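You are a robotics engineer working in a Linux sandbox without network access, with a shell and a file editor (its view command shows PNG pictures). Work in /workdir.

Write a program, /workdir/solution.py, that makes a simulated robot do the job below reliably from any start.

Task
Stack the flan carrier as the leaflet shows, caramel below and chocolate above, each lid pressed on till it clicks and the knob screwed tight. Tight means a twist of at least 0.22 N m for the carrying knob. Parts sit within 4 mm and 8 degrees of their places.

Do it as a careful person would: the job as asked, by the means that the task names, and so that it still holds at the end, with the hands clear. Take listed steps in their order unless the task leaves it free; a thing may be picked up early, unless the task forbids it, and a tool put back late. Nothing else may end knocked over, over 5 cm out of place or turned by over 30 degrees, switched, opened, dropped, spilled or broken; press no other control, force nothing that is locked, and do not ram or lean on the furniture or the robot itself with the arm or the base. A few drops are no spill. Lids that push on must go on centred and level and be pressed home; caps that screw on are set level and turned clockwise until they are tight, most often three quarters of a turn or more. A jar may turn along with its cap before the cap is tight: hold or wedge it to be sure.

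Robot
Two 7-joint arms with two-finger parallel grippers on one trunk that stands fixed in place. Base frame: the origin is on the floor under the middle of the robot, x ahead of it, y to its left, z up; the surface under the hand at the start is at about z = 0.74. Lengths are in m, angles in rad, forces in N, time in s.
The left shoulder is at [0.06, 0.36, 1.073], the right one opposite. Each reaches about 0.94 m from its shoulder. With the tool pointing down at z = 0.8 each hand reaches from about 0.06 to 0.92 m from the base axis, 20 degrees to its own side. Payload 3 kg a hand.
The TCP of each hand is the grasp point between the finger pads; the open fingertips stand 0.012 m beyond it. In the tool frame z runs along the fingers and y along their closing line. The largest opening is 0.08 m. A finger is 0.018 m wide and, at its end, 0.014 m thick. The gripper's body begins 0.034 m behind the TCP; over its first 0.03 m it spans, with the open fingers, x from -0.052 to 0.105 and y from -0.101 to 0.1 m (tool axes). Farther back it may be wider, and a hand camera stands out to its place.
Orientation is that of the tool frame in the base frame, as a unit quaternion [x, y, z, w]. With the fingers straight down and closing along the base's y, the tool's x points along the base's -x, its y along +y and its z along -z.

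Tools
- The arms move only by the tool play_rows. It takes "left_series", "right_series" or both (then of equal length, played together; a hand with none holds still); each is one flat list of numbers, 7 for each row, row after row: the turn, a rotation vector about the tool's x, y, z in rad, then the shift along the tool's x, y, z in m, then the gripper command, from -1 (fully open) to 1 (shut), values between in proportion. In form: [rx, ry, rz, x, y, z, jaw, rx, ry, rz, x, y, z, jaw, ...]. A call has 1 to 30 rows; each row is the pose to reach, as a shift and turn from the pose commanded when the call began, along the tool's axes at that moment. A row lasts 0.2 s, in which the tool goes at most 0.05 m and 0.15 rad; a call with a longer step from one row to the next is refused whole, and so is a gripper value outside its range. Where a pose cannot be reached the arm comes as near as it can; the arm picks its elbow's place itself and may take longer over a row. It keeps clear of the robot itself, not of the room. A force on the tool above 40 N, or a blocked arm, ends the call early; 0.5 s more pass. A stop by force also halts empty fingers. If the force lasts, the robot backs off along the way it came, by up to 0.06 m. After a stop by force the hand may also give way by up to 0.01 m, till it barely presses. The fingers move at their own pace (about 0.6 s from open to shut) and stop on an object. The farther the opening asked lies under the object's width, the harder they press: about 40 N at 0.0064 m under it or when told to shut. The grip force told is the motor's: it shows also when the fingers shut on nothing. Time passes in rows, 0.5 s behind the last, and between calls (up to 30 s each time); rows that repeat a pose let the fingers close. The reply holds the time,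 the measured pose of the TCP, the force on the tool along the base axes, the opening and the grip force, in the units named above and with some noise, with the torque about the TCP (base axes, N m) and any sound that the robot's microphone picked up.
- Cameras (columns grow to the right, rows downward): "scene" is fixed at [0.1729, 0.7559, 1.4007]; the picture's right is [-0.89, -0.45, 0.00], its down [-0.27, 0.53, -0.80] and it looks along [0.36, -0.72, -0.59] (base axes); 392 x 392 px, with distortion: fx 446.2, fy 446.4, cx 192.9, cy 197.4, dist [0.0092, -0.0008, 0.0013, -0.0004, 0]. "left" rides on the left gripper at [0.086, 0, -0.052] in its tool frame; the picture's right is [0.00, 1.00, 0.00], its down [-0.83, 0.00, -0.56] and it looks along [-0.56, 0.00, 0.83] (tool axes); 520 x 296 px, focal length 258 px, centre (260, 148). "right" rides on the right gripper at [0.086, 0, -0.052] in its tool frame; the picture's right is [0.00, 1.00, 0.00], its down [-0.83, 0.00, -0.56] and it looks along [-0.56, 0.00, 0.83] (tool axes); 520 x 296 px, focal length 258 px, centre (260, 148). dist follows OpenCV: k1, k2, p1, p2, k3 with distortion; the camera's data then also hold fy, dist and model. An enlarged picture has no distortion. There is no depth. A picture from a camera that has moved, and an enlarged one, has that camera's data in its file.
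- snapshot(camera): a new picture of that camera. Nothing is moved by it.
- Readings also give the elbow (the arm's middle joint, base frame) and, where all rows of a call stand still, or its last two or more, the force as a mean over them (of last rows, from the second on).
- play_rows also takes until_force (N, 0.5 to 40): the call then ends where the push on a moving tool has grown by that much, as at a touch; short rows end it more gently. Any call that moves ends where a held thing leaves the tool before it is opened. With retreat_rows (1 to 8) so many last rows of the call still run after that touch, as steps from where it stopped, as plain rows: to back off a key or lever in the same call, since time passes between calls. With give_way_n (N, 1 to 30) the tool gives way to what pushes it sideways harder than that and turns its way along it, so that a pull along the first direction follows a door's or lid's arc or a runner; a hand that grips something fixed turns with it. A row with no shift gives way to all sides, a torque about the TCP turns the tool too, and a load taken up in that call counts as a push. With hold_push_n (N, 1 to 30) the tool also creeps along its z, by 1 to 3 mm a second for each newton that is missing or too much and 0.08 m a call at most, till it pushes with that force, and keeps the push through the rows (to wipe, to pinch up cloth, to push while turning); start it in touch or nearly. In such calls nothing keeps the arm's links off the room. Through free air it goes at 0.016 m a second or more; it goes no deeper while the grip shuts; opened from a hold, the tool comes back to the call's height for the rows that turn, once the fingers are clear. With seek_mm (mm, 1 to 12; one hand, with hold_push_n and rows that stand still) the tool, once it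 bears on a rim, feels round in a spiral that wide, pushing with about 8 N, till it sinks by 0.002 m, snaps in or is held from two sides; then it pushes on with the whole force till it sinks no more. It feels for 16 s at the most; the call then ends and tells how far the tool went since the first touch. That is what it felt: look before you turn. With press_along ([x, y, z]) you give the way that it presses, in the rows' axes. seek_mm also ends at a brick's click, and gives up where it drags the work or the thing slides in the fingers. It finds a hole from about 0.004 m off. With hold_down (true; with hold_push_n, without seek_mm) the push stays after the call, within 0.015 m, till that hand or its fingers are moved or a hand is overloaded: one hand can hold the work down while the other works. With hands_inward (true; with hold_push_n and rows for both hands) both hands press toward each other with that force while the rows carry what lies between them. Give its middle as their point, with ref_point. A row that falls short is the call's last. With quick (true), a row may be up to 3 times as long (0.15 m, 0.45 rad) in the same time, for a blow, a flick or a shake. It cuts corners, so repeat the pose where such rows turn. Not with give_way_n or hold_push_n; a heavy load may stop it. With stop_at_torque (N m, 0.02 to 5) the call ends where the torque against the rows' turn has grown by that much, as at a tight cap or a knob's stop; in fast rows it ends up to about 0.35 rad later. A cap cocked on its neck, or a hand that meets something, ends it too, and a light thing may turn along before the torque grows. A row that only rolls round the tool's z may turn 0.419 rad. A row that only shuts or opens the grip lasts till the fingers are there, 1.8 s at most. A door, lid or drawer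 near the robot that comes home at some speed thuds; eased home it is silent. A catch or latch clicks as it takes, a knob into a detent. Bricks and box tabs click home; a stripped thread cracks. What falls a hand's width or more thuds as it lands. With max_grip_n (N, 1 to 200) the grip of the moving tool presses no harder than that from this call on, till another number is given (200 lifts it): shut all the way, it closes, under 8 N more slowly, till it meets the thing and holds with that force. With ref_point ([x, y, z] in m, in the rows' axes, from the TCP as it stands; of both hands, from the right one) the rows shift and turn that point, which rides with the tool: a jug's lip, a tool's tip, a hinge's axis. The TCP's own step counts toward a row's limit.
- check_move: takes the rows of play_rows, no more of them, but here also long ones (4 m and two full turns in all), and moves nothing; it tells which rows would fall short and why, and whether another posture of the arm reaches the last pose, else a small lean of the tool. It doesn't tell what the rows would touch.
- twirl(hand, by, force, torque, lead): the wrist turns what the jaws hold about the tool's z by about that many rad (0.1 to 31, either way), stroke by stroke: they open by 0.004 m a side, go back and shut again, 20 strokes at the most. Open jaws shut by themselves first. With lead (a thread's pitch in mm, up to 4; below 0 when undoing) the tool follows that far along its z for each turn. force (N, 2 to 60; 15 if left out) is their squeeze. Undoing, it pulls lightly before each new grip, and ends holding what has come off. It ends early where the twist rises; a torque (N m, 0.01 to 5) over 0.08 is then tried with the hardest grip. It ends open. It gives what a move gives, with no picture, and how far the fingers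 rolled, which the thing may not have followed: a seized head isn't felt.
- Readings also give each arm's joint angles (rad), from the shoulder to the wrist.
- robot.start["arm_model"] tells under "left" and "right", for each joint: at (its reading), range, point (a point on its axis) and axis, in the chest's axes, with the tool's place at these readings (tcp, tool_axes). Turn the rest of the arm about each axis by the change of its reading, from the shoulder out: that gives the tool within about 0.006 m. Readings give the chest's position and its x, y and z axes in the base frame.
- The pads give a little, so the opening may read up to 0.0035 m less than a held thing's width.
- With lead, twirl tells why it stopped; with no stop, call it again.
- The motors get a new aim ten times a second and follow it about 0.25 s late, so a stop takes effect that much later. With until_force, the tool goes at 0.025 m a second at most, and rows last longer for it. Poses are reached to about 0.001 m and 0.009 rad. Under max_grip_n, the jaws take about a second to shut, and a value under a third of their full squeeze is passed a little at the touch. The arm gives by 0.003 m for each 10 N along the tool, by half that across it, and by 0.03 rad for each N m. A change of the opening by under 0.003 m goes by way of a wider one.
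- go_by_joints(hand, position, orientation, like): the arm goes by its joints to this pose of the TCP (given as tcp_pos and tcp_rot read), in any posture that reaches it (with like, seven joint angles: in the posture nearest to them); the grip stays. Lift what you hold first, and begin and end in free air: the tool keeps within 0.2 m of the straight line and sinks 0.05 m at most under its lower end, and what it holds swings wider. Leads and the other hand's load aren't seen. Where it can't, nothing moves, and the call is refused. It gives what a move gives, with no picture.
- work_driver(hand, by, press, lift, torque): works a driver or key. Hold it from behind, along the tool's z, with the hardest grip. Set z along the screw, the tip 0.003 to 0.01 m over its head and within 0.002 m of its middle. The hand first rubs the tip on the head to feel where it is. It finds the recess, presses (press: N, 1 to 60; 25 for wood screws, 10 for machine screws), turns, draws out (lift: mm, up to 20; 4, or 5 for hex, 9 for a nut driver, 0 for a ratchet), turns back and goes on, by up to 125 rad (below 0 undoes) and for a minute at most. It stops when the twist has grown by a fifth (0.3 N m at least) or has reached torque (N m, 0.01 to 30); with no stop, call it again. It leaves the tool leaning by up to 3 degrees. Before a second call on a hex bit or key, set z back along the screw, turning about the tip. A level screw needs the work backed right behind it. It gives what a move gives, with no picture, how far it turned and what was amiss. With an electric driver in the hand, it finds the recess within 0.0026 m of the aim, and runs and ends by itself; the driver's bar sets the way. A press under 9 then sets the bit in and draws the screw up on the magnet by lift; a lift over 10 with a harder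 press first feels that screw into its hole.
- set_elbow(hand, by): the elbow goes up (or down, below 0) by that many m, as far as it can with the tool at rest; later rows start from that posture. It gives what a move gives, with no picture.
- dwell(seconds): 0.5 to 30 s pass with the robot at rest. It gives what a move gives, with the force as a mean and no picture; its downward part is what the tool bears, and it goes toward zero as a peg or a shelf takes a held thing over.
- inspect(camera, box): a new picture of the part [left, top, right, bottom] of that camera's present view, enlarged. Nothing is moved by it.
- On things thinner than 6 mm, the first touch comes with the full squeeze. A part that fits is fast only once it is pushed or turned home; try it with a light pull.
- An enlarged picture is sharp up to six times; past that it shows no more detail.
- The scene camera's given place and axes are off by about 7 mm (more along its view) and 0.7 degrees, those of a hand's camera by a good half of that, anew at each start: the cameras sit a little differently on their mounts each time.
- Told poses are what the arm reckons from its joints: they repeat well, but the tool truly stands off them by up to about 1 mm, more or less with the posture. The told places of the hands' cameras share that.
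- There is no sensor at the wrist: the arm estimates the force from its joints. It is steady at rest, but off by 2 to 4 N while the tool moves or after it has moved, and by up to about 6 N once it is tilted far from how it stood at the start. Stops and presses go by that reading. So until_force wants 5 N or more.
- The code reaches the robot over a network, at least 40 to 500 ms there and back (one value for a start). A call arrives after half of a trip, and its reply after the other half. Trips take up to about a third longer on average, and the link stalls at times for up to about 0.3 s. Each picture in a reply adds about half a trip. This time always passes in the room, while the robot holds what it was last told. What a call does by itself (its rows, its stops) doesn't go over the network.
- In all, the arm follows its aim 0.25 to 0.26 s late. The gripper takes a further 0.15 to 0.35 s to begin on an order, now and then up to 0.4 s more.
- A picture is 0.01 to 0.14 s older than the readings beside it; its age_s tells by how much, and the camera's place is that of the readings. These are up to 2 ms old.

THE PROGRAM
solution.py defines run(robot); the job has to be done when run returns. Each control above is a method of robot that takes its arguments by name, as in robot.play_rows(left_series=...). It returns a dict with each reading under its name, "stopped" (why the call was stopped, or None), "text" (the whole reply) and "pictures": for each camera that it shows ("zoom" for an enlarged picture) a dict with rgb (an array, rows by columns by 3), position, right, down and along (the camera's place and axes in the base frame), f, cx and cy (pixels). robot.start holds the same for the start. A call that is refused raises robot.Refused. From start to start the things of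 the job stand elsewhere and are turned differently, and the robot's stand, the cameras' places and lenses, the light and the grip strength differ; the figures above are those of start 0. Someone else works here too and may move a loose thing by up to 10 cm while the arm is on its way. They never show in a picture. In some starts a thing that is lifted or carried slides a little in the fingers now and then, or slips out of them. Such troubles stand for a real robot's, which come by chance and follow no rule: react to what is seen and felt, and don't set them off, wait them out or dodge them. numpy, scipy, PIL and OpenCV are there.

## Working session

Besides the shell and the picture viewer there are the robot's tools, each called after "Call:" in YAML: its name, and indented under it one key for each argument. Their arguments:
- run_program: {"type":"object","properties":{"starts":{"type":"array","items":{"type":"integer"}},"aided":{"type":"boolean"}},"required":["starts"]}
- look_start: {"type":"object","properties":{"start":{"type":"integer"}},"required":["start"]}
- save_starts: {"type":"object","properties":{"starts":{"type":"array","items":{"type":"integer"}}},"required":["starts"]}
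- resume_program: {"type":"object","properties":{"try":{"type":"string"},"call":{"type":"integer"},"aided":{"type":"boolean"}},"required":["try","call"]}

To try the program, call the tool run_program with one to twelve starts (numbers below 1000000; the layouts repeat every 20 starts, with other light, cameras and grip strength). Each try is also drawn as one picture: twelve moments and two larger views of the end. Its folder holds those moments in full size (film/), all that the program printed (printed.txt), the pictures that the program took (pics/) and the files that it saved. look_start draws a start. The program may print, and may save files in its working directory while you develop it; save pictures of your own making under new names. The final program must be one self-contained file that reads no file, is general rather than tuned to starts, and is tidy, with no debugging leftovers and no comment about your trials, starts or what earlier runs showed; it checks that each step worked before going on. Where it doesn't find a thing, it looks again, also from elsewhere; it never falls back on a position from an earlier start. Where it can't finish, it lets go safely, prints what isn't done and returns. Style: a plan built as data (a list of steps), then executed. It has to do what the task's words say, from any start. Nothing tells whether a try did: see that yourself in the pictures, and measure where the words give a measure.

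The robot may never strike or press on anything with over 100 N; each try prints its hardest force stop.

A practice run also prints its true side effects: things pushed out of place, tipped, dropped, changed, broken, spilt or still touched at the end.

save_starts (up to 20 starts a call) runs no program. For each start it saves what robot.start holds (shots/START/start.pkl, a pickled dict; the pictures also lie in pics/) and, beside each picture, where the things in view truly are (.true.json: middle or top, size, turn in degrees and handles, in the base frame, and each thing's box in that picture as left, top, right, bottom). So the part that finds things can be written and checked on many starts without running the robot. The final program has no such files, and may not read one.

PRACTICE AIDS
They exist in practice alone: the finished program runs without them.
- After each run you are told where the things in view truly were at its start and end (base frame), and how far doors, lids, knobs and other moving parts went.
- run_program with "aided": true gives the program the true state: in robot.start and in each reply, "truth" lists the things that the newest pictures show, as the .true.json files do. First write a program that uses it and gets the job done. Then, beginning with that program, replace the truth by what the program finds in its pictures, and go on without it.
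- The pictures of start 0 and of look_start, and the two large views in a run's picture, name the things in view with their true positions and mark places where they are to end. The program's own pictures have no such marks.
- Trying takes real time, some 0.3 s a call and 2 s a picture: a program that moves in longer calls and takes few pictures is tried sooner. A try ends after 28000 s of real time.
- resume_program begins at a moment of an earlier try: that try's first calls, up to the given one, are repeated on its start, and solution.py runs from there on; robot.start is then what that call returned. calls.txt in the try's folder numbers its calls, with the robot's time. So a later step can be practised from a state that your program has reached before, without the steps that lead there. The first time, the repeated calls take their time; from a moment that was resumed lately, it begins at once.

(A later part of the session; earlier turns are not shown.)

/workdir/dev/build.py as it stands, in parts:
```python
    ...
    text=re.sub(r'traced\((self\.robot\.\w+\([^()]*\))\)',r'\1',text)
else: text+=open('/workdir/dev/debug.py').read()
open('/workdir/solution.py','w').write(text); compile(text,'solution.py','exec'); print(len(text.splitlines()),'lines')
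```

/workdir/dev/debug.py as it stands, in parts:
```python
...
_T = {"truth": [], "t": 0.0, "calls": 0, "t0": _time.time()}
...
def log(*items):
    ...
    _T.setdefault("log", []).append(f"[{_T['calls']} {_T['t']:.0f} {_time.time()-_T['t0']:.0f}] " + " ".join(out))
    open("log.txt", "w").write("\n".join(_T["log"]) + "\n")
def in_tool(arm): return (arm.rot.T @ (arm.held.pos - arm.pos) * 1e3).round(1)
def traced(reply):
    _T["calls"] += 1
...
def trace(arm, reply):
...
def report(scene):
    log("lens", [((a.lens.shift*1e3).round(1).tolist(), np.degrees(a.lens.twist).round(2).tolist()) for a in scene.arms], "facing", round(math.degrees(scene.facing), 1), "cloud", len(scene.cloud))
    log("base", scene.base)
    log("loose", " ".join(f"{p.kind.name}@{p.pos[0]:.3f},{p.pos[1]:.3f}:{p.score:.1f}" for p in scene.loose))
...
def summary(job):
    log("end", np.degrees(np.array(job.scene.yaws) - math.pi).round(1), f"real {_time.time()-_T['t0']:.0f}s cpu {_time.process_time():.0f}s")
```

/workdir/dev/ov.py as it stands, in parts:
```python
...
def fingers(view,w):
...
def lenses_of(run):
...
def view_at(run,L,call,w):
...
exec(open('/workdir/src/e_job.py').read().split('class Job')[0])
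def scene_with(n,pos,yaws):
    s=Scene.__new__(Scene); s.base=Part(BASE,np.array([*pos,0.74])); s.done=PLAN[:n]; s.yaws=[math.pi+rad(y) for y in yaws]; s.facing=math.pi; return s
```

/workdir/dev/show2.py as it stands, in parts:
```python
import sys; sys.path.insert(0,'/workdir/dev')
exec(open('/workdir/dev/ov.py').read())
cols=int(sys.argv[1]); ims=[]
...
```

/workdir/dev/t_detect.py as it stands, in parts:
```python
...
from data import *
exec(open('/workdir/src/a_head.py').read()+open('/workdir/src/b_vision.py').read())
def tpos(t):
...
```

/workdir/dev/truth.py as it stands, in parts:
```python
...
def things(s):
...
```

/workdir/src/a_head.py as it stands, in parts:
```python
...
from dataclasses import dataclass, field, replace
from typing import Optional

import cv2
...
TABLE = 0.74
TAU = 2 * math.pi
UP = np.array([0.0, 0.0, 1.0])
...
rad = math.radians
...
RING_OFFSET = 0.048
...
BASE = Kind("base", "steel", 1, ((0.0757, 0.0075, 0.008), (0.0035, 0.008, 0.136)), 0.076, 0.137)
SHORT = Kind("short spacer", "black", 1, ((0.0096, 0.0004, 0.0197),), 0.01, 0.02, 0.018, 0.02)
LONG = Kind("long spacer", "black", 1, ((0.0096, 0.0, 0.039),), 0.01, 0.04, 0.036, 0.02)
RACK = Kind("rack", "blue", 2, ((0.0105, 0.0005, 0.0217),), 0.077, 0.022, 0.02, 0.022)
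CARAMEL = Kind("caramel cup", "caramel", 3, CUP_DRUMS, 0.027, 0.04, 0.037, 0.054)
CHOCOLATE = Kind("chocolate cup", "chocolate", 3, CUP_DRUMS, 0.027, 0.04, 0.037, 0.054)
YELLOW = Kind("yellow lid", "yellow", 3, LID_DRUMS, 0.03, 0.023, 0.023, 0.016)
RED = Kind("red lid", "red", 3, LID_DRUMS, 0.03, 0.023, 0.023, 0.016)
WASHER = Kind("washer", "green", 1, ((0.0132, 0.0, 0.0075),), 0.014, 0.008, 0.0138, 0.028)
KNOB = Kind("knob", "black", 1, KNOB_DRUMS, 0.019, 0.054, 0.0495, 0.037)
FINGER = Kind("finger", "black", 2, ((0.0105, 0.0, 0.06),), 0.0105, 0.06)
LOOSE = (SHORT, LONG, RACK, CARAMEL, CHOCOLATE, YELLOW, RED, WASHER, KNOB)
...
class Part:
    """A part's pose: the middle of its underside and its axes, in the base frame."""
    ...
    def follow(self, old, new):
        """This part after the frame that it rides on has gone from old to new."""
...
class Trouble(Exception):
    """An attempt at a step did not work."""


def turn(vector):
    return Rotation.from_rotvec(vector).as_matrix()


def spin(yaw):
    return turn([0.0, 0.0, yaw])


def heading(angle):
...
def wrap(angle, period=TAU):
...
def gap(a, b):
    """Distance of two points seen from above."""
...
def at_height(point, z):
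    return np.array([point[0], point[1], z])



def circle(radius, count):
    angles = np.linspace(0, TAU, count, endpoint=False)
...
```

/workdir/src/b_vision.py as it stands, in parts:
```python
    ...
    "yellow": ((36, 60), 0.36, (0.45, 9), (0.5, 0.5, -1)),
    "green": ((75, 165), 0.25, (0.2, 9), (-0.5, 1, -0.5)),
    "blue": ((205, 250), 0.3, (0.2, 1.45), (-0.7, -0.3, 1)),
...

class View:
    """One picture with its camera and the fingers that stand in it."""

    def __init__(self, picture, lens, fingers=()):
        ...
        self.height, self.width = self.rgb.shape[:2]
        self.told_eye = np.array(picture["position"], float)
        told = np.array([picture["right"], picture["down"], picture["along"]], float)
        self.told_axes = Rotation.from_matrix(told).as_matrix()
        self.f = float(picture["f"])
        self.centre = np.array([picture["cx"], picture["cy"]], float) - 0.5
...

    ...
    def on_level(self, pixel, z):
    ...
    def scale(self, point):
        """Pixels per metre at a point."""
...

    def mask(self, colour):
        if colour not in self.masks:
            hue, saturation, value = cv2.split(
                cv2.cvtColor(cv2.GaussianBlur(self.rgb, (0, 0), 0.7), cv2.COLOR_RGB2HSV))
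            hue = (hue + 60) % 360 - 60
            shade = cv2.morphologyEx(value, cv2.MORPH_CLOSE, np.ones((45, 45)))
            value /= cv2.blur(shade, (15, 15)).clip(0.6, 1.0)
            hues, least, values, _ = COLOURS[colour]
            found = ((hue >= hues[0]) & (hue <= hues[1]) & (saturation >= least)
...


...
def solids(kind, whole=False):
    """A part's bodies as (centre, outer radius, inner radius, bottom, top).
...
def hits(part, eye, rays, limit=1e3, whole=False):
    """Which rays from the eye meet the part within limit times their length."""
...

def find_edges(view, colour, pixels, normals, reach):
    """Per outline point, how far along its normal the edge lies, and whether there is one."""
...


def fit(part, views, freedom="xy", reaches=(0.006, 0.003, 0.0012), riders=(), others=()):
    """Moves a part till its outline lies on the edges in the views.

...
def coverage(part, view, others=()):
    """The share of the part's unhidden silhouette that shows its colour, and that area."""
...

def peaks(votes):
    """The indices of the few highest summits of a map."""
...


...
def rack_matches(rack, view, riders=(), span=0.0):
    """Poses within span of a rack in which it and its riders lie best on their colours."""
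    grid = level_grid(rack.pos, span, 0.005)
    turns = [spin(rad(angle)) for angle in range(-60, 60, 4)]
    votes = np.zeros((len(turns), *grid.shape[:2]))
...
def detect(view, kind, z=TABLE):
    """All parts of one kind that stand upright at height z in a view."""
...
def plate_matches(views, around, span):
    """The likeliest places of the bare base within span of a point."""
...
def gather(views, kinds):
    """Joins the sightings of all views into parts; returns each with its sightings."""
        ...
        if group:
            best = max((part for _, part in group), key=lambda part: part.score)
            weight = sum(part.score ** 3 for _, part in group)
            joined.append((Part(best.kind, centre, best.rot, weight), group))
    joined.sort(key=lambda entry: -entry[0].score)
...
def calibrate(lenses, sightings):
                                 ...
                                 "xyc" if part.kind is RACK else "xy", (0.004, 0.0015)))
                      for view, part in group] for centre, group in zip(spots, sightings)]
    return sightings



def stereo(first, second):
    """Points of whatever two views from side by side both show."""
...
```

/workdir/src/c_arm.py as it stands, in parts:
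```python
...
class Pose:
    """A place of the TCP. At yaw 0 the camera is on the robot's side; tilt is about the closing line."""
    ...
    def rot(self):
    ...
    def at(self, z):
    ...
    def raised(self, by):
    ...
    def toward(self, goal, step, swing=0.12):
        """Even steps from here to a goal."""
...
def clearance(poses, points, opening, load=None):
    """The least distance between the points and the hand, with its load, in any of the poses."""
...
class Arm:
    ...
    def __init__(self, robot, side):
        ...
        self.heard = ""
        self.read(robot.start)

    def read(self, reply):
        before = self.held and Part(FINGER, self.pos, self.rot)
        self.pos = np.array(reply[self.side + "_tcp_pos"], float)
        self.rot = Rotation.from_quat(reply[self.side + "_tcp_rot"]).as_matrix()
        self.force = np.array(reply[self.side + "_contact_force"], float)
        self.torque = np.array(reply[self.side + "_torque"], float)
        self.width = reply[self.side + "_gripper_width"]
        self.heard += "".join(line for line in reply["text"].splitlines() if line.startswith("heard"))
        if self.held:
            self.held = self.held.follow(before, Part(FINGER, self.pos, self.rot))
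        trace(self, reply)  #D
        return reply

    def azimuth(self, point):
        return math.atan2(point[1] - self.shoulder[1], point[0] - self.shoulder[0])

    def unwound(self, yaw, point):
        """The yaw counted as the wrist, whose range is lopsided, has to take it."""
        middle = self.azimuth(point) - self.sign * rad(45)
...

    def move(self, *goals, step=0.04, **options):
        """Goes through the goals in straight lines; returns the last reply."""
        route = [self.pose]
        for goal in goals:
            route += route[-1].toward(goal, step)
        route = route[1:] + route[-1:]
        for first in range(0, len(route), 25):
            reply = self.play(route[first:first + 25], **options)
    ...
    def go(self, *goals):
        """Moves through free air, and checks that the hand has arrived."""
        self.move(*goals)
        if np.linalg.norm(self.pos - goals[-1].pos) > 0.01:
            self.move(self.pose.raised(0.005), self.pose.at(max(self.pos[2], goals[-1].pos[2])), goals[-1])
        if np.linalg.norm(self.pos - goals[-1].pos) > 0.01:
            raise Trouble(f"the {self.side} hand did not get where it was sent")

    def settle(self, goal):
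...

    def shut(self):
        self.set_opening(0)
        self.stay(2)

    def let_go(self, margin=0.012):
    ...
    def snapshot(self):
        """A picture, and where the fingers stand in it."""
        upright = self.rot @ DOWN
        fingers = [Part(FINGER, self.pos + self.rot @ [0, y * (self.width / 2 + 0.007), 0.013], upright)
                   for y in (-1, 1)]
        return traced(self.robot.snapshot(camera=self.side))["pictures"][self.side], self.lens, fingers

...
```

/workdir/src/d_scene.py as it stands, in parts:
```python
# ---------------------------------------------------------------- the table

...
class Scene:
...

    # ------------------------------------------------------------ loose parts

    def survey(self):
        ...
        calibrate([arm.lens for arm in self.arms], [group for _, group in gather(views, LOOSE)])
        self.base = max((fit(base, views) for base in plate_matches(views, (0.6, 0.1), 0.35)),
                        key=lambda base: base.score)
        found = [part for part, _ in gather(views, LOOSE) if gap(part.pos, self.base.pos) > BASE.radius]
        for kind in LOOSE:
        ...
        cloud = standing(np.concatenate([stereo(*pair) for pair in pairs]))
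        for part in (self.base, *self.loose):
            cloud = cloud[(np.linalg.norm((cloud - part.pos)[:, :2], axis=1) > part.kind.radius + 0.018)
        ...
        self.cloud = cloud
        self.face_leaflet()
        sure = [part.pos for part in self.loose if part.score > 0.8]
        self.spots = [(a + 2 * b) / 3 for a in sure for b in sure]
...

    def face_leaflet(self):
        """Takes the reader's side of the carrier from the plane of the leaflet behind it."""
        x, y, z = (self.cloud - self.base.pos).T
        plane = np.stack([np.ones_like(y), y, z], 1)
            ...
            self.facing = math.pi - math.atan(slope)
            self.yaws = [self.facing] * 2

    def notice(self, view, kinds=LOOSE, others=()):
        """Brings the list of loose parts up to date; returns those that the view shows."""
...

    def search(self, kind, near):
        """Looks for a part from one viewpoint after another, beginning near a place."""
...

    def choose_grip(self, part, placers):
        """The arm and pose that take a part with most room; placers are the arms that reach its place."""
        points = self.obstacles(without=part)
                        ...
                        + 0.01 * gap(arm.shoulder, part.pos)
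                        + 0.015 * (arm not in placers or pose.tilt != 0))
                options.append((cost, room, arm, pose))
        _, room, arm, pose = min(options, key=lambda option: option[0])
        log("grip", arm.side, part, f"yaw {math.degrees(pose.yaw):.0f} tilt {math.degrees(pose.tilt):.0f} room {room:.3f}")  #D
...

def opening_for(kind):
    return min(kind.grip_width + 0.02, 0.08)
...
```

View /tmp/m.png

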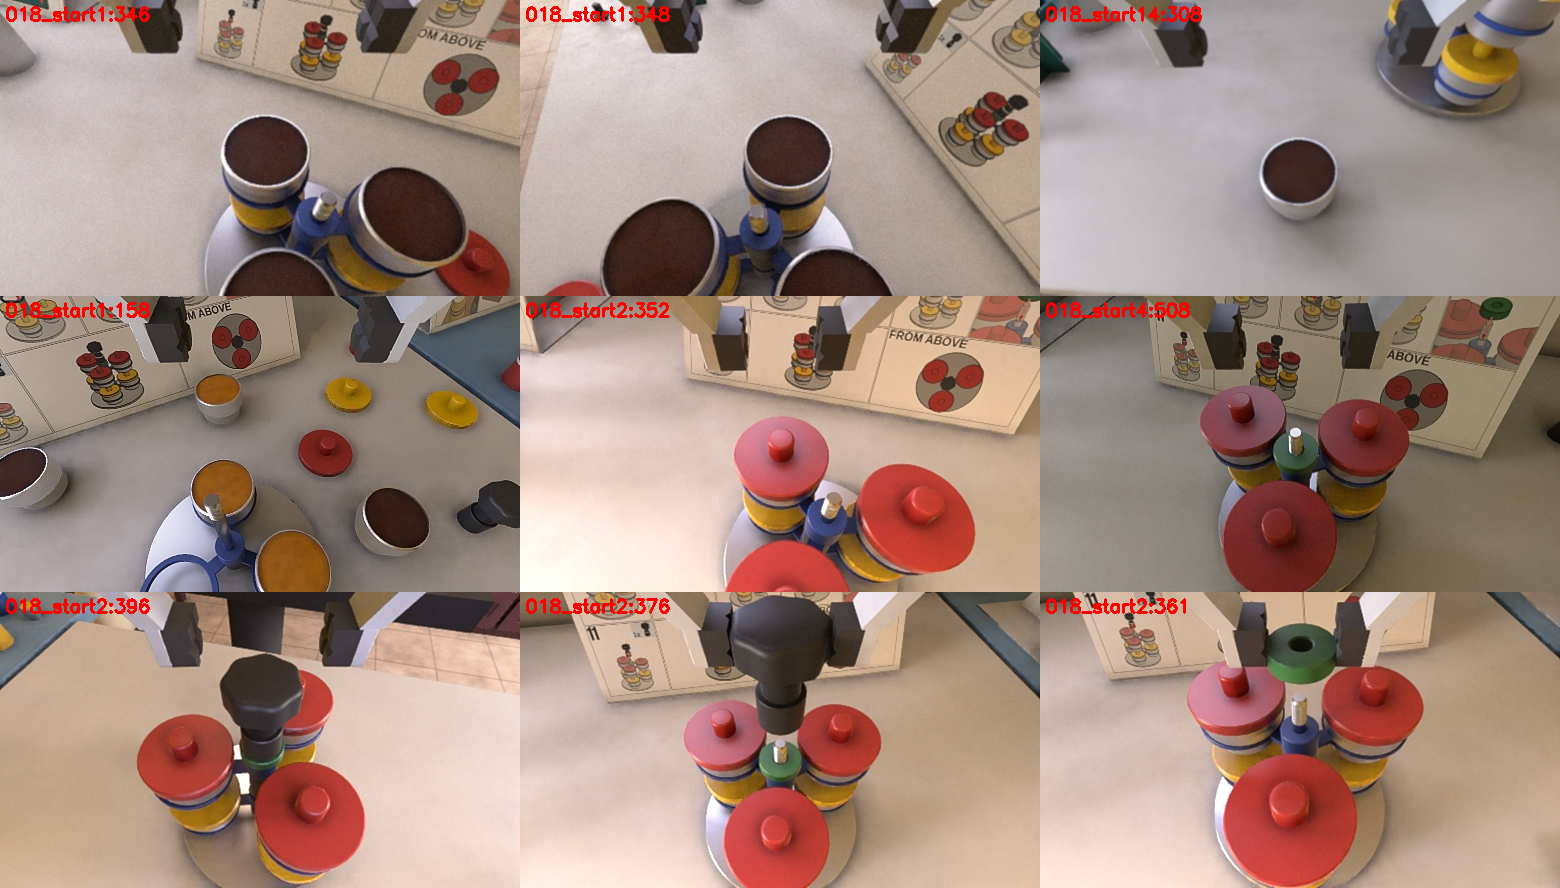

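```bash
cd /workdir; grep -c "pop" runs/018_*/log.txt; cp -r src /tmp/src_018; python - <<'E'
import re
def sub(f,a,b):
    s=open(f).read(); assert s.count(a)==1,(f,a,s.count(a)); open(f,'w').write(s.replace(a,b))
f='src/a_head.py'
sub(f,'''    """An attempt at a step did not work."""
''','''    """An attempt at a step did not work."""


class FellShort(Trouble):
    """A hand did not get where it was sent."""


def best(parts):
    return max(parts, key=lambda part: part.score)
''')
sub(f,'''    return np.array([point[0], point[1], z])



''','''    return np.array([point[0], point[1], z])


''')
sub(f,'''from typing import Optional
''','''from functools import cached_property
from typing import Optional
''')
f='src/b_vision.py'
sub(f,'''    def mask(self, colour):
        if colour not in self.masks:
            hue, saturation, value = cv2.split(
                cv2.cvtColor(cv2.GaussianBlur(self.rgb, (0, 0), 0.7), cv2.COLOR_RGB2HSV))
            hue = (hue + 60) % 360 - 60
            shade = cv2.morphologyEx(value, cv2.MORPH_CLOSE, np.ones((45, 45)))
            value /= cv2.blur(shade, (15, 15)).clip(0.6, 1.0)
''','''    @cached_property
    def hsv(self):
        """Hue, saturation and brightness, with shadows wider than a part evened out."""
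        hue, saturation, value = cv2.split(
            cv2.cvtColor(cv2.GaussianBlur(self.rgb, (0, 0), 0.7), cv2.COLOR_RGB2HSV))
        size = int(np.clip(0.085 * self.scale(self.on_level(self.centre, TABLE + 0.06)), 45, 181))
        shade = cv2.morphologyEx(value, cv2.MORPH_CLOSE, np.ones((size, size)))
        return (hue + 60) % 360 - 60, saturation, value / cv2.blur(shade, (15, 15)).clip(0.6, 1.0)

    def mask(self, colour):
        if colour not in self.masks:
            hue, saturation, value = self.hsv
''')
sub(f,'"green": ((75, 165), 0.25,','"green": ((75, 175), 0.2,')
sub(f,'''def peaks(votes):''','''def convincing(part, view, others=()):
    """Whether outline and colour together bear out a fitted part."""
    shown = coverage(part, view, others)[0]
    log("   seen", part, f"cover {shown:.2f}")  #D
    return min(part.score, shown) > 0.3 and part.score + shown > 1.1


def peaks(votes):''')
sub(f,"turns = [spin(rad(angle)) for angle in range(-60, 60, 4)]","turns = [spin(rad(angle)) for angle in range(0, 360 if riders else 120, 4)]")
sub(f,'''            best = max((part for _, part in group), key=lambda part: part.score)
            weight = sum(part.score ** 3 for _, part in group)
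            joined.append((Part(best.kind, centre, best.rot, weight), group))''','''            weight = sum(part.score ** 3 for _, part in group)
            joined.append((replace(best(part for _, part in group), pos=centre, score=weight), group))''')
s=open(f).read()
a=s.index('def find_edges'); b=s.index('def fit(')
s=s[:a]+re.sub(r'\bbest\b','found',s[a:b])+s[b:]
s=s.replace('    return sightings\n\n\n\n','\n\n').replace('for centre, group in zip(spots, sightings)]\n\n\n\n','for centre, group in zip(spots, sightings)]\n\n\n')
open(f,'w').write(s)

f='src/c_arm.py'
sub(f,'''        self.read(robot.start)

    def read(self, reply):
        before = self.held and Part(FINGER, self.pos, self.rot)
        self.pos = np.array(reply[self.side + "_tcp_pos"], float)
        self.rot = Rotation.from_quat(reply[self.side + "_tcp_rot"]).as_matrix()
        self.force = np.array(reply[self.side + "_contact_force"], float)
        self.torque = np.array(reply[self.side + "_torque"], float)
        self.width = reply[self.side + "_gripper_width"]
        self.heard += "".join(line for line in reply["text"].splitlines() if line.startswith("heard"))
        if self.held:
            self.held = self.held.follow(before, Part(FINGER, self.pos, self.rot))
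        trace(self, reply)  #D
        return reply
''','''        self.read(robot.start)
        eye, axes = camera_of(robot.start["pictures"][side])
        self.mount = axes @ (self.pos - eye), axes @ self.rot

    def place(self, pos, rot):
        if self.held:
            self.held = self.held.follow(Part(FINGER, self.pos, self.rot), Part(FINGER, pos, rot))
        self.pos, self.rot = pos, rot

    def read(self, reply):
        self.place(np.array(reply[self.side + "_tcp_pos"], float),
                   Rotation.from_quat(reply[self.side + "_tcp_rot"]).as_matrix())
        self.force = np.array(reply[self.side + "_contact_force"], float)  #D
        self.joints = reply[self.side + "_joint angles"]
        self.twist = reply[self.side + "_torque"][2]
        self.width = reply[self.side + "_gripper_width"]
        self.heard += "".join(line for line in reply["text"].splitlines() if line.startswith("heard"))
        trace(self, reply)  #D
        return reply
''')
sub(f,'''    def move(self, *goals, step=0.04, **options):
        """Goes through the goals in straight lines; returns the last reply."""
        route = [self.pose]
        for goal in goals:
            route += route[-1].toward(goal, step)
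        route = route[1:] + route[-1:]
''','''    def move(self, *goals, step=0.04, rest=1, **options):
        """Goes through the goals in straight lines and rests for some rows; returns the last reply."""
        route = [self.pose]
        for goal in goals:
            route += route[-1].toward(goal, step)
        route = route[1:] + route[-1:] * rest
''')
sub(f,'''        self.move(*goals)
        if np.linalg.norm(self.pos - goals[-1].pos) > 0.01:
            self.move(self.pose.raised(0.005), self.pose.at(max(self.pos[2], goals[-1].pos[2])), goals[-1])
        if np.linalg.norm(self.pos - goals[-1].pos) > 0.01:
            raise Trouble(f"the {self.side} hand did not get where it was sent")
''','''        stopped = self.move(*goals, rest=2)["stopped"]
        if not stopped and np.linalg.norm(self.pos - goals[-1].pos) > 0.01:
            self.move(self.pose.at(max(self.pos[2], goals[-1].pos[2])), goals[-1], rest=2)
        if np.linalg.norm(self.pos - goals[-1].pos) > 0.01:
            raise FellShort(f"the {self.side} hand did not get where it was sent")

    @property
    def elbow_is_out(self):
        """An elbow that has drifted sideways winds the shoulder up to its stop."""
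        return abs(self.joints[2]) > 0.6

    def raise_elbow(self):
        log("elbow", self.side, self.joints)  #D
        self.read(self.robot.set_elbow(hand=self.side, by=0.3))
''')
sub(f,'''    def shut(self):
        self.set_opening(0)
        self.stay(2)
''','''    def shut(self, **options):
        self.set_opening(0)
        self.stay(2, **options)
''')
sub(f,'''        """A picture, and where the fingers stand in it."""
        upright''','''        """A picture, and where the fingers stand in it. The camera's place also tells the hand's."""
        picture = traced(self.robot.snapshot(camera=self.side))["pictures"][self.side]
        eye, axes = camera_of(picture)
        self.place(eye + self.mount[0] @ axes, axes.T @ self.mount[1])
        upright''')
sub(f,'''        return traced(self.robot.snapshot(camera=self.side))["pictures"][self.side], self.lens, fingers''','''        return picture, self.lens, fingers''')
f='src/b_vision.py'
sub(f,'''        self.told_eye = np.array(picture["position"], float)
        told = np.array([picture["right"], picture["down"], picture["along"]], float)
        self.told_axes = Rotation.from_matrix(told).as_matrix()
''','''        self.told_eye, self.told_axes = camera_of(picture)
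''')
sub(f,'''class View:
''','''def camera_of(picture):
    """The camera's place, and its axes as rows, as the robot tells them."""
    axes = np.array([picture["right"], picture["down"], picture["along"]], float)
    return np.array(picture["position"], float), Rotation.from_matrix(axes).as_matrix()


class View:
''')

f='src/d_scene.py'
s=open(f).read()
a=s.index('# ---------------------------------------------------------------- the table'); b=s.index('    # ------------------------------------------------------------ loose parts')
s=s[:a]+'''# ---------------------------------------------------------------- the stack

@dataclass(frozen=True)
class Step:
    """One step of the leaflet: what is done with which part, and where (height over the table, rack, ring)."""
    action: str
    kind: Kind
    height: float
    tier: Optional[int] = None
    ring: Optional[int] = None


@dataclass(frozen=True, eq=False)
class Stack:
    """The base, the steps that have put parts on it, and how its two racks are turned."""
    base: Part
    yaws: tuple
    steps: tuple = ()

    def plus(self, step):
        return replace(self, steps=(*self.steps, step))

    def turned(self, tier, yaw):
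        return replace(self, yaws=(*self.yaws[:tier], wrap(yaw), *self.yaws[tier + 1:]))

    def under(self, rack, tier):
        """The stack moved and turned so that one of its racks is the given one."""
        return replace(self.turned(tier, rack.yaw), base=Part(BASE, at_height(rack.pos, TABLE)))

    def place_of(self, step):
        yaw = self.yaws[step.tier or 0]
        pos = at_height(self.base.pos, TABLE + step.height)
        if step.ring is not None:
            pos += RING_OFFSET * heading(yaw + step.ring * TAU / 3)
        return Part(step.kind, pos, spin(yaw))

    @cached_property
    def parts(self):
        return [self.base, *map(self.place_of, self.steps)]

    @property
    def top_tier(self):
        return max((step.tier for step in self.steps if step.tier is not None), default=None)

    def showing(self, tier):
        """A rack and what shows on it: its lids, and the cups that have none yet."""
        uppermost = {step.ring: step for step in self.steps if step.tier == tier}
        return [self.place_of(step) for step in uppermost.values()]

    def fit_tier(self, tier, view, others=(), freedom="xyc"):
        """One rack, with what it carries, as a view shows it."""
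        rack, *riders = self.showing(tier)
        return fit(rack, [view], freedom, (0.008, 0.005, 0.003), riders, [*others, *self.parts])

    def measured(self, view, others=(), span=0.0):
        """The stack as a view shows it within span of its place, or None. The top rack may have spun."""
        tier = self.top_tier
        if tier is None:
            guesses = [self.base, *(plate_matches([view], self.base.pos, span) if span else ())]
            base = best(fit(guess, [view], others=[*others, *self.parts]) for guess in guesses)
            log("base", base, self.base)  #D
            return replace(self, base=base) if base.score > 0.5 else None
        known, *riders = self.showing(tier)
        even = len(riders) % 3 == 0 and len({rider.kind for rider in riders}) < 2
        rack = best(self.under(replace(guess, rot=spin(guess.yaw + third * TAU / 3)), tier)
                    .fit_tier(tier, view, others)
                    for guess in (known, *rack_matches(known, view, riders, span))
                    for third in range(1 if even else 3))
        stack = self.under(rack, tier)
        base = best(fit(guess, [view], others=[*others, *stack.parts]) for guess in (self.base, stack.base))
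        log("tier", tier, rack, known, base, self.base)  #D
        if rack.score < 0.5 or base.score < 0.3 or gap(base.pos, rack.pos) > 0.005:
            return None
        return replace(stack, base=base)

    def found(self, view, others=()):
        """Like measured, but searches round about too: someone may have moved the base."""
        return self.measured(view, others) or self.measured(view, others, 0.15)

    def with_lower_rack(self, view):
        """The stack with its lower rack measured by what shows of it under the upper one."""
        rack = best(self.turned(0, self.yaws[0] + rad(angle)).fit_tier(0, view, freedom="c")
                    for angle in (0, 15, -15, 30, -30, 45, -45, 60))
        log("lower", rack, self.showing(0)[0])  #D
        return self.turned(0, rack.yaw) if rack.score > 0.5 else self

    def shows(self, step, view):
        """Whether a view shows a step's part at its place, and all others in its rack at theirs."""
        in_ring = step.ring is not None
        for place in self.showing(step.tier)[1:] if in_ring else [self.place_of(step)]:
            others = [part for part in self.parts if np.linalg.norm(part.pos - place.pos) > 0.001]
            seen = fit(place, [view], "xy" if in_ring else "z", (0.005, 0.003), others=others)
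            if not convincing(seen, view, others) or np.linalg.norm(seen.pos - place.pos) > 0.006:
                return False
        return True


# ---------------------------------------------------------------- the table

# Survey stations as (x, y, tilt). Each gives two pictures from side by side.
STATIONS = {"left": ((0.42, 0.42, 12), (0.42, 0.06, 12), (0.62, 0.06, -8), (0.62, 0.42, -8)),
            "right": ((0.42, -0.2, 12), (0.62, -0.2, -8))}
# Viewpoints on the stack as (turn of the hand, way back from the rod, height over the top rack).
OVERLOOKS = ((0, 0.035, 0.19), (50, 0.035, 0.19), (-50, 0.035, 0.19),
             (0, 0.07, 0.3), (70, 0.07, 0.3), (-70, 0.07, 0.3))
SURVEY_HEIGHT = 1.12
HOVER = TABLE + 0.14


def surface(part):
    """Points on a part's upper rims, for keeping clear of it."""
    points = [centre + circle(outer, 16) + z * UP
              for centre, outer, _, low, high in solids(part.kind, True)
              for z in np.arange(high, low, -0.012)]
    return part.pos + np.concatenate(points) @ part.rot.T


class Scene:
    """What is known of the table: loose parts, the stack, and other things."""

    def __init__(self, robot):
        self.arms = [Arm(robot, "left"), Arm(robot, "right")]
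        self.loose = []
        self.stack = None
        self.cloud = np.zeros((0, 3))
        self.spots = []
        self.facing = math.pi

    # ------------------------------------------------------------ moving about

    def obstacles(self, without=None):
        parts = [*self.stack.parts, *self.loose] if self.stack else []
        return np.concatenate([self.cloud] + [surface(part) for part in parts if part is not without])

    def park(self, arm):
        home = Pose(np.array([0.52, 0.56 * arm.sign, SURVEY_HEIGHT]))
        if np.linalg.norm(arm.pos - home.pos) > 0.03:
            self.cross(arm, home)

    def travel(self, arm, goal):
        """Takes a hand to a goal once the other one is out of the way; if it falls short, by way of home."""
        for other in self.arms:
            if other is not arm:
                self.park(other)
        try:
            self.cross(arm, goal)
        except FellShort:
            log("fell short", arm.joints)  #D
            self.park(arm)
            self.cross(arm, goal)

    def cross(self, arm, goal):
        """Goes up, across and down, at the lowest height that is clear."""
        here, points = arm.pose, self.obstacles()
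        load = arm.held.kind if arm.held else None
        for z in np.arange(HOVER, 1.2, 0.03):
            start, end = here.at(max(z, here.pos[2])), goal.at(max(z, goal.pos[2]))
            if clearance([start, *start.toward(end, 0.015)], points, 0.08, load) > 0.03:
                break
        else:
            start, end = here.at(SURVEY_HEIGHT), goal.at(SURVEY_HEIGHT)
        if arm.elbow_is_out:
            arm.move(start)
            arm.raise_elbow()
        arm.go(start, end, goal)

    def overlook(self, arm, raised=False):
        """Yields views of the whole stack from one side after another; raised skips the near ones."""
        yaw, top = arm.pose.yaw, TABLE + (0.09 if self.stack.top_tier else 0.028)
        for angle, back, up in OVERLOOKS[3 * raised:]:
            pose = Pose(at_height(self.stack.base.pos, top + up) - back * heading(yaw + rad(angle)),
                        yaw + rad(angle))
            if arm.reaches(pose):
                self.travel(arm, pose)
                yield arm.look()

    def find_stack(self, arm):
        """Looks at the stack from above and measures it; returns the view that showed it."""
        for view in self.overlook(arm, raised=bool(arm.held)):
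            stack = self.stack.found(view, [arm.held] if arm.held else [])
            if stack:
                self.stack = stack
                return view
        raise Trouble("the base was not found")

'''+s[b:]
open(f,'w').write(s)
sub(f,'''        self.base = max((fit(base, views) for base in plate_matches(views, (0.6, 0.1), 0.35)),
                        key=lambda base: base.score)
        found = [part for part, _ in gather(views, LOOSE) if gap(part.pos, self.base.pos) > BASE.radius]''','''        base = best(fit(guess, views) for guess in plate_matches(views, (0.6, 0.1), 0.35))
        found = [part for part, _ in gather(views, LOOSE) if gap(part.pos, base.pos) > BASE.radius]''')
sub(f,"for part in (self.base, *self.loose):","for part in (base, *self.loose):")
sub(f,'''        self.face_leaflet()
''','''        self.face_leaflet(base)
        self.stack = Stack(base, (self.facing, self.facing))
''')
sub(f,"def face_leaflet(self):","def face_leaflet(self, base):")
sub(f,"(self.cloud - self.base.pos).T","(self.cloud - base.pos).T")
sub(f,'''            self.yaws = [self.facing] * 2
''','')
s=open(f).read()
a=s.index('    def notice('); b=s.index('    def search(')
s=s[:a]+'''    def notice(self, view, others=()):
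        """Brings the list of loose parts up to date; returns those that the view shows."""
        hiding = [*self.stack.parts, *others, *view.fingers]
        seen = [part for kind in LOOSE for part in detect(view, kind)
                if not any(hits(other, view.eye, (part.middle - view.eye)[None], whole=True)[0]
                           for other in hiding)]
        seen = [part for part in seen
                if not any(other.score > part.score and overlap(other, part) for other in seen)]
        for part in seen:
            same = [other for other in self.loose if overlap(other, part)]
            if all(other.kind is part.kind or other.score < part.score for other in same):
                if not any(other.kind is part.kind for other in same): log("   new", part)  #D
                earlier = max((other.score for other in same if other.kind is part.kind), default=0)
                self.loose = [other for other in self.loose if other not in same]
                self.loose.append(replace(part, score=part.score + earlier))
        return seen

'''+s[b:]
open(f,'w').write(s)
sub(f,'''    def choose_grip(self, part, placers):
        """The arm and pose that take a part with most room; placers are the arms that reach its place."""''','''    def choose_grip(self, part, placers, tried):
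        """The arm and pose that take a part with most room, and rather none of the poses tried.

        placers are the arms that reach the part's place.
        """''')
sub(f,'''                        + 0.015 * (arm not in placers or pose.tilt != 0))''','''                        + 0.015 * (arm not in placers or pose.tilt != 0)
                        + 0.01 * sum(gap(old.pos, pose.pos) < 0.02 and abs(old.yaw - pose.yaw) < rad(35)
                                     for old in tried))''')
sub(f,'''def opening_for(kind):''','''def overlap(a, b):
    return gap(a.pos, b.pos) < max(a.kind.radius, b.kind.radius, 0.02)


def opening_for(kind):''')
E
cat > src/e_job.py <<'E'
# ---------------------------------------------------------------- the job

ROD_TOP = TABLE + BASE.height
LOWEST_OVER_ROD = ROD_TOP - 0.029
PROBES = ((0, 0), (0.0015, 0), (-0.0015, 0), (0, 0.0015), (0, -0.0015), (0.003, 0), (-0.003, 0))

PLAN = [
    Step("thread", SHORT, 0.008),
    Step("thread", RACK, 0.028, 0),
    *[Step("seat", CARAMEL, 0.012, 0, ring) for ring in range(3)],
    *[Step("press", YELLOW, 0.0455, 0, ring) for ring in range(3)],
    Step("align", RACK, 0.028, 0),
    Step("thread", LONG, 0.05),
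    Step("thread", RACK, 0.09, 1),
    *[Step("seat", CHOCOLATE, 0.074, 1, ring) for ring in range(3)],
    *[Step("press", RED, 0.1075, 1, ring) for ring in range(3)],
    Step("thread", WASHER, 0.112),
    Step("align", RACK, 0.09, 1),
    Step("screw", KNOB, 0.12),
    Step("tighten", KNOB, 0.12),
]


def level_freedom(kind):
    return "xyc" if kind is RACK else "xy"


class Job:
    """Carries out the steps of the plan."""

    def __init__(self, robot):
        self.robot = robot
        self.scene = Scene(robot)
        self.last_seen = np.array([0.6, 0.1, TABLE])

    # ------------------------------------------------------------ taking parts

    def pick(self, kind, placers):
        """Grips a part of a kind, looking for it again on the way; returns the arm."""
        scene, tried = self.scene, []
        for _ in range(8):
            if not scene.candidates(kind):
                scene.search(kind, self.last_seen)
            part = scene.candidates(kind)[0]
            self.last_seen = part.pos
            arm, grip = scene.choose_grip(part, placers, tried)
            tried.append(grip)
            arm.set_opening(opening_for(kind))
            scene.travel(arm, grip.at(HOVER))
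            view = arm.look()
            scene.loose.remove(part)
            seen = fit(part, [view], level_freedom(kind), others=[*scene.stack.parts, *scene.loose])
            log("hover", seen, part)  #D
            rivals = [other for other in scene.notice(view) if other.kind is not kind and overlap(other, seen)]
            if not convincing(seen, view) or best([seen, *rivals]).score > seen.score + 0.1:
                continue
            scene.loose = [other for other in scene.loose if not overlap(other, seen)]
            grip = replace(grip, pos=grip.pos + seen.pos - part.pos)
            if self.close_on(arm, seen, grip):
                return arm
            arm.go(arm.pose.at(HOVER))
            scene.loose.append(seen)
        raise Trouble(f"no {kind.name} could be gripped")

    def close_on(self, arm, part, grip):
        """Lowers the fingers round a part, shuts them and measures how it sits in them."""
        kind = part.kind
        if arm.feel(grip.at(HOVER - 0.01), grip) and arm.pos[2] > grip.pos[2] + 0.002:
            log("blocked", arm.pos)  #D
            return False
        seen = fit(part, [arm.look()], level_freedom(kind))
        log("level", seen, part)  #D
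        if seen.score < 0.3:
            return False
        arm.settle(replace(grip, pos=grip.pos + seen.pos - part.pos))
        arm.shut()
        if not -0.0045 < arm.width - kind.grip_width < 0.002:
            log("width", arm.width)  #D
            arm.let_go(0.02)
            return False
        held = fit(seen, [arm.look()], level_freedom(kind), (0.003, 0.0012))
        arm.held, arm.lean = held if held.score > 0.3 else seen, grip.tilt
        log("held", held, seen, in_tool(arm), arm.width)  #D
        return True

    def set_down(self, arm, placers):
        """Stands the held part on a free spot of the table."""
        scene = self.scene
        for _ in range(3):
            pose = scene.free_spot(arm, placers)
            scene.travel(arm, pose.at(HOVER))
            view = arm.look()
            scene.notice(view, [arm.held])
            if gap(scene.free_spot(arm, placers).pos, pose.pos) < 0.01:
                break
        if not arm.feel(pose.raised(0.008), expected=0.006):
            arm.feel(pose.raised(-0.003), step=0.0015, expected=0.012)
        part = replace(arm.held, pos=at_height(arm.held.pos, TABLE), rot=spin(arm.held.yaw), score=20.0)
        arm.let_go()
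        scene.loose.append(part)
        arm.go(arm.pose.at(HOVER))
        log("down", part)  #D

    def nearest_arm(self, point):
        return min(self.scene.arms, key=lambda arm: gap(arm.shoulder, point))

    def fetch(self, step):
        """Returns an arm that holds the step's part upright and can reach its place."""
        arms = self.scene.arms
        place = self.scene.stack.place_of(step).pos
        placers = [arm for arm in arms if gap(arm.shoulder, place) < 0.76] or [self.nearest_arm(place)]
        for _ in range(4):
            arm = next((arm for arm in arms if arm.held), None) or self.pick(step.kind, placers)
            if arm in placers and arm.lean == 0:
                return arm
            self.set_down(arm, placers)
        raise Trouble(f"the {step.kind.name} could not be brought within reach")

    # ------------------------------------------------------------ finding the place

    def goal_yaw(self, tier):
        """The lower rack is to face the reader as in the leaflet, the upper one to match the lower."""
        return self.scene.stack.yaws[0] if tier else self.scene.facing

    def yaw_for(self, arm, step):
        """How the hand is turned at a place: rings in line, and the rod clear of hand and camera."""
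        place = self.scene.stack.place_of(step)
        easiest = arm.azimuth(place.pos) / 2
        if step.kind is RACK:
            return easiest + wrap(arm.pose.yaw + self.goal_yaw(step.tier) - arm.held.yaw - easiest, TAU / 3)
        if step.ring is None:
            return easiest
        outward = place.yaw + step.ring * TAU / 3
        return min((wrap(outward + rad(angle)) for angle in (144, -144, 32, -32)),
                   key=lambda yaw: abs(yaw - easiest))

    def check_load(self, arm, view):
        """Measures the held part again; tells whether it still sits as it was gripped."""
        held = arm.held
        now = fit(held, [view], level_freedom(held.kind), (0.005, 0.002, 0.0012))
        log("load", now, held, f"was {held.score:.2f}", arm.width)  #D
        if now.score < 0.5 * held.score or gap(now.pos, held.pos) > 0.002:
            return False
        arm.held = now
        return True

    def hover(self, arm, step, height):
        """Brings the load to a height over its place, and measures both there."""
        scene = self.scene
        for _ in range(5):
            place = scene.stack.place_of(step)
            pose = arm.pose_for(at_height(place.pos, height), self.yaw_for(arm, step))
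            if not arm.reaches(pose):
                raise Trouble(f"the {arm.side} hand no longer reaches the place")
            scene.travel(arm, pose)
            view = arm.look()
            if not self.check_load(arm, view):
                self.set_down(arm, [arm])
                raise Trouble(f"the {step.kind.name} slid in the fingers")
            stack = scene.stack.measured(view, [arm.held])
            if not stack:
                scene.find_stack(arm)
                continue
            scene.stack = stack
            if gap(stack.place_of(step).pos, place.pos) < 0.006:
                return view
        raise Trouble("the base could not be measured")

    def insert(self, arm, step, point, mouth, end, needed):
        """Lowers the load's underside at a point from the mouth's height to the end's.

        It has to get below the needed height; if it lands on the rim, it tries beside it.
        """
        yaw = self.yaw_for(arm, step)
        for ahead, aside in PROBES:
            aim = point + spin(yaw) @ [ahead, aside, 0]
            above = arm.pose_for(at_height(aim, mouth + 0.005), yaw)
            if arm.feel(above):
                log("touched above", arm.pos, above.pos)  #D
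                break
            arm.settle(above)
            arm.feel(above.raised(end - mouth - 0.005), step=0.002, expected=min(needed - end, 0.006))
            log("insert", (ahead, aside), ((arm.held.pos - at_height(point, end)) * 1000).round(1), arm.force)  #D
            if arm.held.pos[2] < needed:
                return
            arm.move(arm.pose.at(above.pos[2]))
        raise Trouble(f"the {step.kind.name} would not go on")

    def leave(self, arm, step):
        """Lets go, rises clear of the stack, and books the part once it is seen at its place."""
        scene = self.scene
        arm.let_go()
        for view in scene.overlook(arm):
            stack = scene.stack.plus(step).found(view)
            if stack and stack.shows(step, view):
                scene.stack = stack
                return
        raise Trouble(f"the {step.kind.name} is not at its place")

    # ------------------------------------------------------------ the actions

    def thread(self, step):
        """Slips a part over the rod and lets it down as far as the hand can follow."""
        scene, arm = self.scene, self.fetch(step)
        self.hover(arm, step, ROD_TOP + 0.025)
        end = max(TABLE + step.height + 0.001, LOWEST_OVER_ROD - (arm.pos[2] - arm.held.pos[2]))
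        self.insert(arm, step, scene.stack.base.pos, ROD_TOP, end, ROD_TOP - 0.012)
        view = arm.look()
        stack = scene.stack.measured(view, [arm.held])
        if not stack or gap(stack.base.pos, arm.held.pos) > 0.005:
            raise Trouble(f"the {step.kind.name} is not on the rod")
        scene.stack = stack.turned(step.tier, arm.held.yaw) if step.kind is RACK else stack
        self.leave(arm, step)

    def seat(self, step):
        """Hangs a cup in its ring."""
        arm, z = self.fetch(step), TABLE + step.height
        self.hover(arm, step, z + 0.085)
        self.insert(arm, step, self.scene.stack.place_of(step).pos, z + 0.02, z - 0.005, z + 0.005)
        self.leave(arm, step)

    def press(self, step):
        """Sets a lid on the middle of its cup and presses till it clicks."""
        arm, z = self.fetch(step), TABLE + step.height
        view = self.hover(arm, step, z + 0.055)
        stack = self.scene.stack
        cup = next(stack.place_of(other) for other in stack.steps
                   if (other.action, other.tier, other.ring) == ("seat", step.tier, step.ring))
        seen = fit(cup, [view], reaches=(0.003, 0.0012), others=[arm.held, *stack.parts])
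        log("cup", seen, cup)  #D
        arm.heard = ""
        self.insert(arm, step, (seen if seen.score > 0.4 else cup).pos, z + 0.008, z - 0.005, z + 0.0045)
        for force in (10, 15, 20, 25, None):
            if arm.heard.rfind("snap") > arm.heard.rfind("pop"):
                break
            if force is None:
                raise Trouble(f"the {step.kind.name} did not click")
            arm.move(arm.pose.raised(-0.006), step=0.0007, until_force=force)
            log("press", force, round((arm.held.pos[2] - z) * 1000, 1), arm.heard)  #D
        self.leave(arm, step)

    def align(self, step):
        """Turns a rack, which spins freely on the rod, till its cups are in line."""
        scene = self.scene
        arm = self.nearest_arm(scene.stack.base.pos)
        for _ in range(4):
            view = scene.find_stack(arm)
            if step.tier:
                scene.stack = scene.stack.with_lower_rack(view)
            off = wrap(self.goal_yaw(step.tier) - scene.stack.yaws[step.tier], TAU / 3)
            log("off", round(math.degrees(off), 1))  #D
            if abs(off) < rad(2):
                return
            self.swing(arm, step.tier, off + math.copysign(rad(1), off))
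        raise Trouble("the rack would not stay in line")

    def swing(self, arm, tier, angle):
        """Leads a lid round the rod by an angle, with its handle loose between the fingers."""
        scene, stack = self.scene, self.scene.stack
        lid = min((step for step in stack.steps if (step.action, step.tier) == ("press", tier)),
                  key=lambda step: gap(arm.shoulder, stack.place_of(step).pos))
        fork = Pose(stack.place_of(lid).pos + (lid.kind.grip_height + 0.002) * UP, self.yaw_for(arm, lid))
        arm.set_opening(lid.kind.grip_width + 0.016)
        scene.travel(arm, fork.raised(0.035))
        if not arm.feel(fork):
            arm.settle(fork)
            arm.set_opening(lid.kind.grip_width + 0.0015)
            arm.stay(2)
            axis = stack.base.pos
            arm.play([Pose(axis + spin(turned) @ (fork.pos - axis), fork.yaw + turned)
                      for turned in [*np.linspace(0, angle, 4 + int(abs(angle) / 0.045)), angle]],
                     until_force=10)
            scene.stack = stack.turned(tier, stack.yaws[tier] + arm.pose.yaw - fork.yaw)
        arm.let_go()

    def screw(self, step):
        """Sets the knob on the thread and starts it."""
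        scene, arm = self.scene, self.fetch(step)
        self.hover(arm, step, ROD_TOP + 0.025)
        self.insert(arm, step, scene.stack.base.pos, ROD_TOP, TABLE + step.height, ROD_TOP - 0.006)
        scene.stack = replace(scene.stack.plus(step), base=Part(BASE, at_height(arm.held.pos, TABLE)))
        arm.held = None
        rolled = 0.0
        for _ in range(8):
            reply = arm.read(self.robot.twirl(hand=arm.side, by=float(np.clip(42 - rolled, 4, 25)),
                                              force=20, torque=0.3, lead=1.25))
            rolled += reply["fingers rolled"]
            log("twirl", rolled, reply["stopped"], arm.pos)  #D
            if reply["stopped"] and rolled > 30:
                break
        arm.let_go(0.004)

    def tighten(self, step):
        """Turns the knob on till the pads slip on it, pressing down so that the base stays put."""
        scene = self.scene
        axis = scene.stack.base.pos
        arm = min(scene.arms, key=lambda arm: gap(arm.pos, axis))
        arm.go(Pose(at_height(arm.pos, TABLE + step.height + KNOB.grip_height), arm.azimuth(axis) / 2 + 0.4))
        idle = np.mean([self.roll(arm) for _ in range(5)])
        arm.shut(max_grip_n=28)
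        arm.feel(arm.pose.raised(-0.005), step=0.001, expected=0.006)
        push = {"hold_push_n": 8, "hold_down": True}
        arm.stay(5, **push)
        twists = [self.roll(arm, **push) - idle for _ in range(8)]
        log("twists", np.round(twists, 2), round(idle, 2), arm.pos, arm.width)  #D
        arm.let_go(0.02)
        if np.mean(twists[-5:]) < 0.28:
            raise Trouble("the knob did not get tight")

    @staticmethod
    def roll(arm, **options):
        """Rolls the hand a little clockwise; returns the twist against it."""
        arm.play_rows([0, 0, 0.025, 0, 0, 0, arm.jaw] + [0, 0, 0.05, 0, 0, 0, arm.jaw] * 3, **options)
        return arm.twist

    # ------------------------------------------------------------ running the plan

    def carry_out(self, step):
        """Does one step, beginning it afresh after a mishap."""
        for attempts_left in range(5, -1, -1):
            log("==", step.action, step.kind.name, step.ring)  #D
            try:
                return getattr(self, step.action)(step)
            except (Trouble, self.robot.Refused) as trouble:
                print(f"{step.action} {step.kind.name}: {trouble}")
                log("TROUBLE", trouble)  #D
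                if not attempts_left:
                    raise

    def finish(self):
        """Puts down what is still held and takes both hands away."""
        scene = self.scene
        if scene.stack and len(scene.stack.steps) > 17:  #D
            scene.stack.with_lower_rack(scene.find_stack(min(scene.arms, key=lambda arm: gap(arm.pos, scene.stack.base.pos))))  #D
        for arm in scene.arms:
            try:
                if arm.held:
                    self.set_down(arm, scene.arms)
                scene.park(arm)
            except (Trouble, self.robot.Refused) as trouble:
                print(f"Taking the {arm.side} hand away: {trouble}")


def run(robot):
    job, left = Job(robot), list(PLAN)
    try:
        job.scene.survey()
        while left:
            job.carry_out(left[0])
            left.pop(0)
    except (Trouble, robot.Refused) as trouble:
        print("Stopped:", trouble)
    job.finish()
    if left:
        print("Not done: " + ", ".join(f"{step.action} {step.kind.name}" for step in left))
    else:
        print("The carrier is stacked and its knob is tight.")
    summary(job)  #D
E
python - <<'E'
s=open('/workdir/dev/debug.py').read()
s=s.replace('log("base", scene.base)','log("base", scene.stack.base)').replace('np.degrees(np.array(job.scene.yaws) - math.pi).round(1)','[round(math.degrees(wrap(y - math.pi, TAU/3)),1) for y in job.scene.stack.yaws]')
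s=s.replace('''    open("log.txt", "w").write("\\n".join(_T["log"]) + "\\n")''','''    open("log.txt", "a").write(_T["log"][-1] + "\\n")''')
open('/workdir/dev/debug.py','w').write(s)
s=open('/workdir/dev/ov.py').read()
s=s[:s.index('def scene_with')]+'''def stack_with(n,pos,yaws):
    return Stack(Part(BASE,np.array([*pos,0.74])),tuple(math.pi+rad(y) for y in yaws),tuple([s for s in PLAN if s.action not in('align','tighten')][:n]))
'''
open('/workdir/dev/ov.py','w').write(s)
E
python dev/build.py; python --version
cat > dev/t_st.py <<'E'
import sys,time; sys.path.insert(0,'/workdir/dev')
exec(open('/workdir/dev/ov.py').read())
def log(*a): pass
def dy(y): return round(math.degrees(wrap(y-math.pi)),1)
cases=[('018_start19',109,4,(.586,.098),(0,0),.065),('018_start19',111,4,(.586,.098),(0,0),.065),('018_start1',158,4,(.569,.12),(0,0),.065),('018_start1',346,13,(.569,.121),(-5,-5),.065),
('018_start2',352,16,(.638,.179),(-3,-12),.027),('018_start2',367,17,(.638,.179),(20,-12),.038),('018_start2',396,18,(.638,.179),(-11,-12),.048),('018_start4',508,17,(.703,.031),(0,0),.038),('018_start4',510,17,(.703,.031),(-20,0),.038),('018_start2',187,8,(.638,.179),(0,0),.027),('018_start2',150,6,(.638,.179),(120,0),.027)]
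Ls={}
for run,call,n,pos,yaws,w in cases:
    L=Ls.setdefault(run,None) or lenses_of(run); Ls[run]=L
    v=view_at(run,L,call,w); st=stack_with(n,pos,yaws); t=time.time(); m=st.found(v); t=time.time()-t
    if not m: print(run,call,'none'); continue
    cov=[round(coverage(p,v)[0],2) for p in m.showing(m.top_tier)[1:]]
    out=[run,call,m.base.pos.round(4),round(m.base.score,2),[dy(y) for y in m.yaws],round(m.fit_tier(m.top_tier,v).score,2),m.shows(m.steps[-1],v),cov,round(coverage(m.parts[-1],v,m.parts[:-1])[0],2),f'{t:.1f}s']
    if m.top_tier: l=m.with_lower_rack(v); out+=['lower',dy(l.yaws[0]),round(l.fit_tier(0,v,freedom='c').score,2)]
    print(*out)
E
python dev/t_st.py
```

```text
runs/018_start1/log.txt:0
runs/018_start14/log.txt:0
runs/018_start17/log.txt:0
runs/018_start19/log.txt:0
runs/018_start2/log.txt:0
runs/018_start4/log.txt:0
1501 lines
Python 3.13.15
018_start19 109 [0.5863 0.0992 0.74  ] 0.75 [10.9, 0.0] 0.84 True [np.float32(0.99), np.float32(0.94)] 0.94 0.2s
018_start19 111 [0.5864 0.0995 0.74  ] 0.66 [112.4, 0.0] 0.91 True [np.float32(0.92), np.float32(0.58)] 0.78 0.2s
018_start1 158 [0.5662 0.1192 0.74  ] 0.54 [44.4, 0.0] 0.91 True [np.float32(0.99), np.float32(0.83)] 0.95 0.2s
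018_start1 346 [0.57   0.1201 0.74  ] 0.67 [-5.0, -5.0] 0.87 True [np.float32(1.0), np.float32(0.9), np.float32(0.85)] 0.85 0.1s lower -6.5 0.64
018_start2 352 [0.637  0.1789 0.74  ] 0.7 [-3.0, -14.0] 0.86 True [np.float32(1.0), np.float32(1.0), np.float32(0.58)] 0.58 0.2s lower -11.1 0.64
018_start2 367 [0.6377 0.1793 0.74  ] 0.69 [20.0, -11.8] 0.87 True [np.float32(1.0), np.float32(0.98), np.float32(0.31)] 0.82 0.2s lower -10.6 0.85
018_start2 396 [0.6392 0.1785 0.74  ] 0.61 [-11.0, -12.2] 0.91 True [np.float32(0.39), np.float32(0.98), np.float32(0.95)] 0.96 0.2s lower -10.5 0.55
018_start4 508 [0.7034 0.0312 0.74  ] 0.68 [0.0, -114.0] 0.84 True [np.float32(0.17), np.float32(0.99), np.float32(0.92)] 0.44 0.2s lower 0.2 0.82
018_start4 510 [0.7033 0.0308 0.74  ] 0.68 [-20.0, -114.1] 0.86 True [np.float32(0.6), np.float32(0.97), np.float32(0.69)] 0.83 0.2s lower 1.3 0.54
018_start2 187 [0.6374 0.1787 0.74  ] 0.6 [-11.7, 0.0] 0.82 True [np.float32(1.0), np.float32(0.99), np.float32(0.97)] 0.97 0.1s
018_start2 150 [0.639  0.1794 0.74  ] 0.7 [-0.8, 0.0] 0.7 True [np.float32(0.95), np.float32(0.85), np.float32(0.81)] 0.95 0.2s
```

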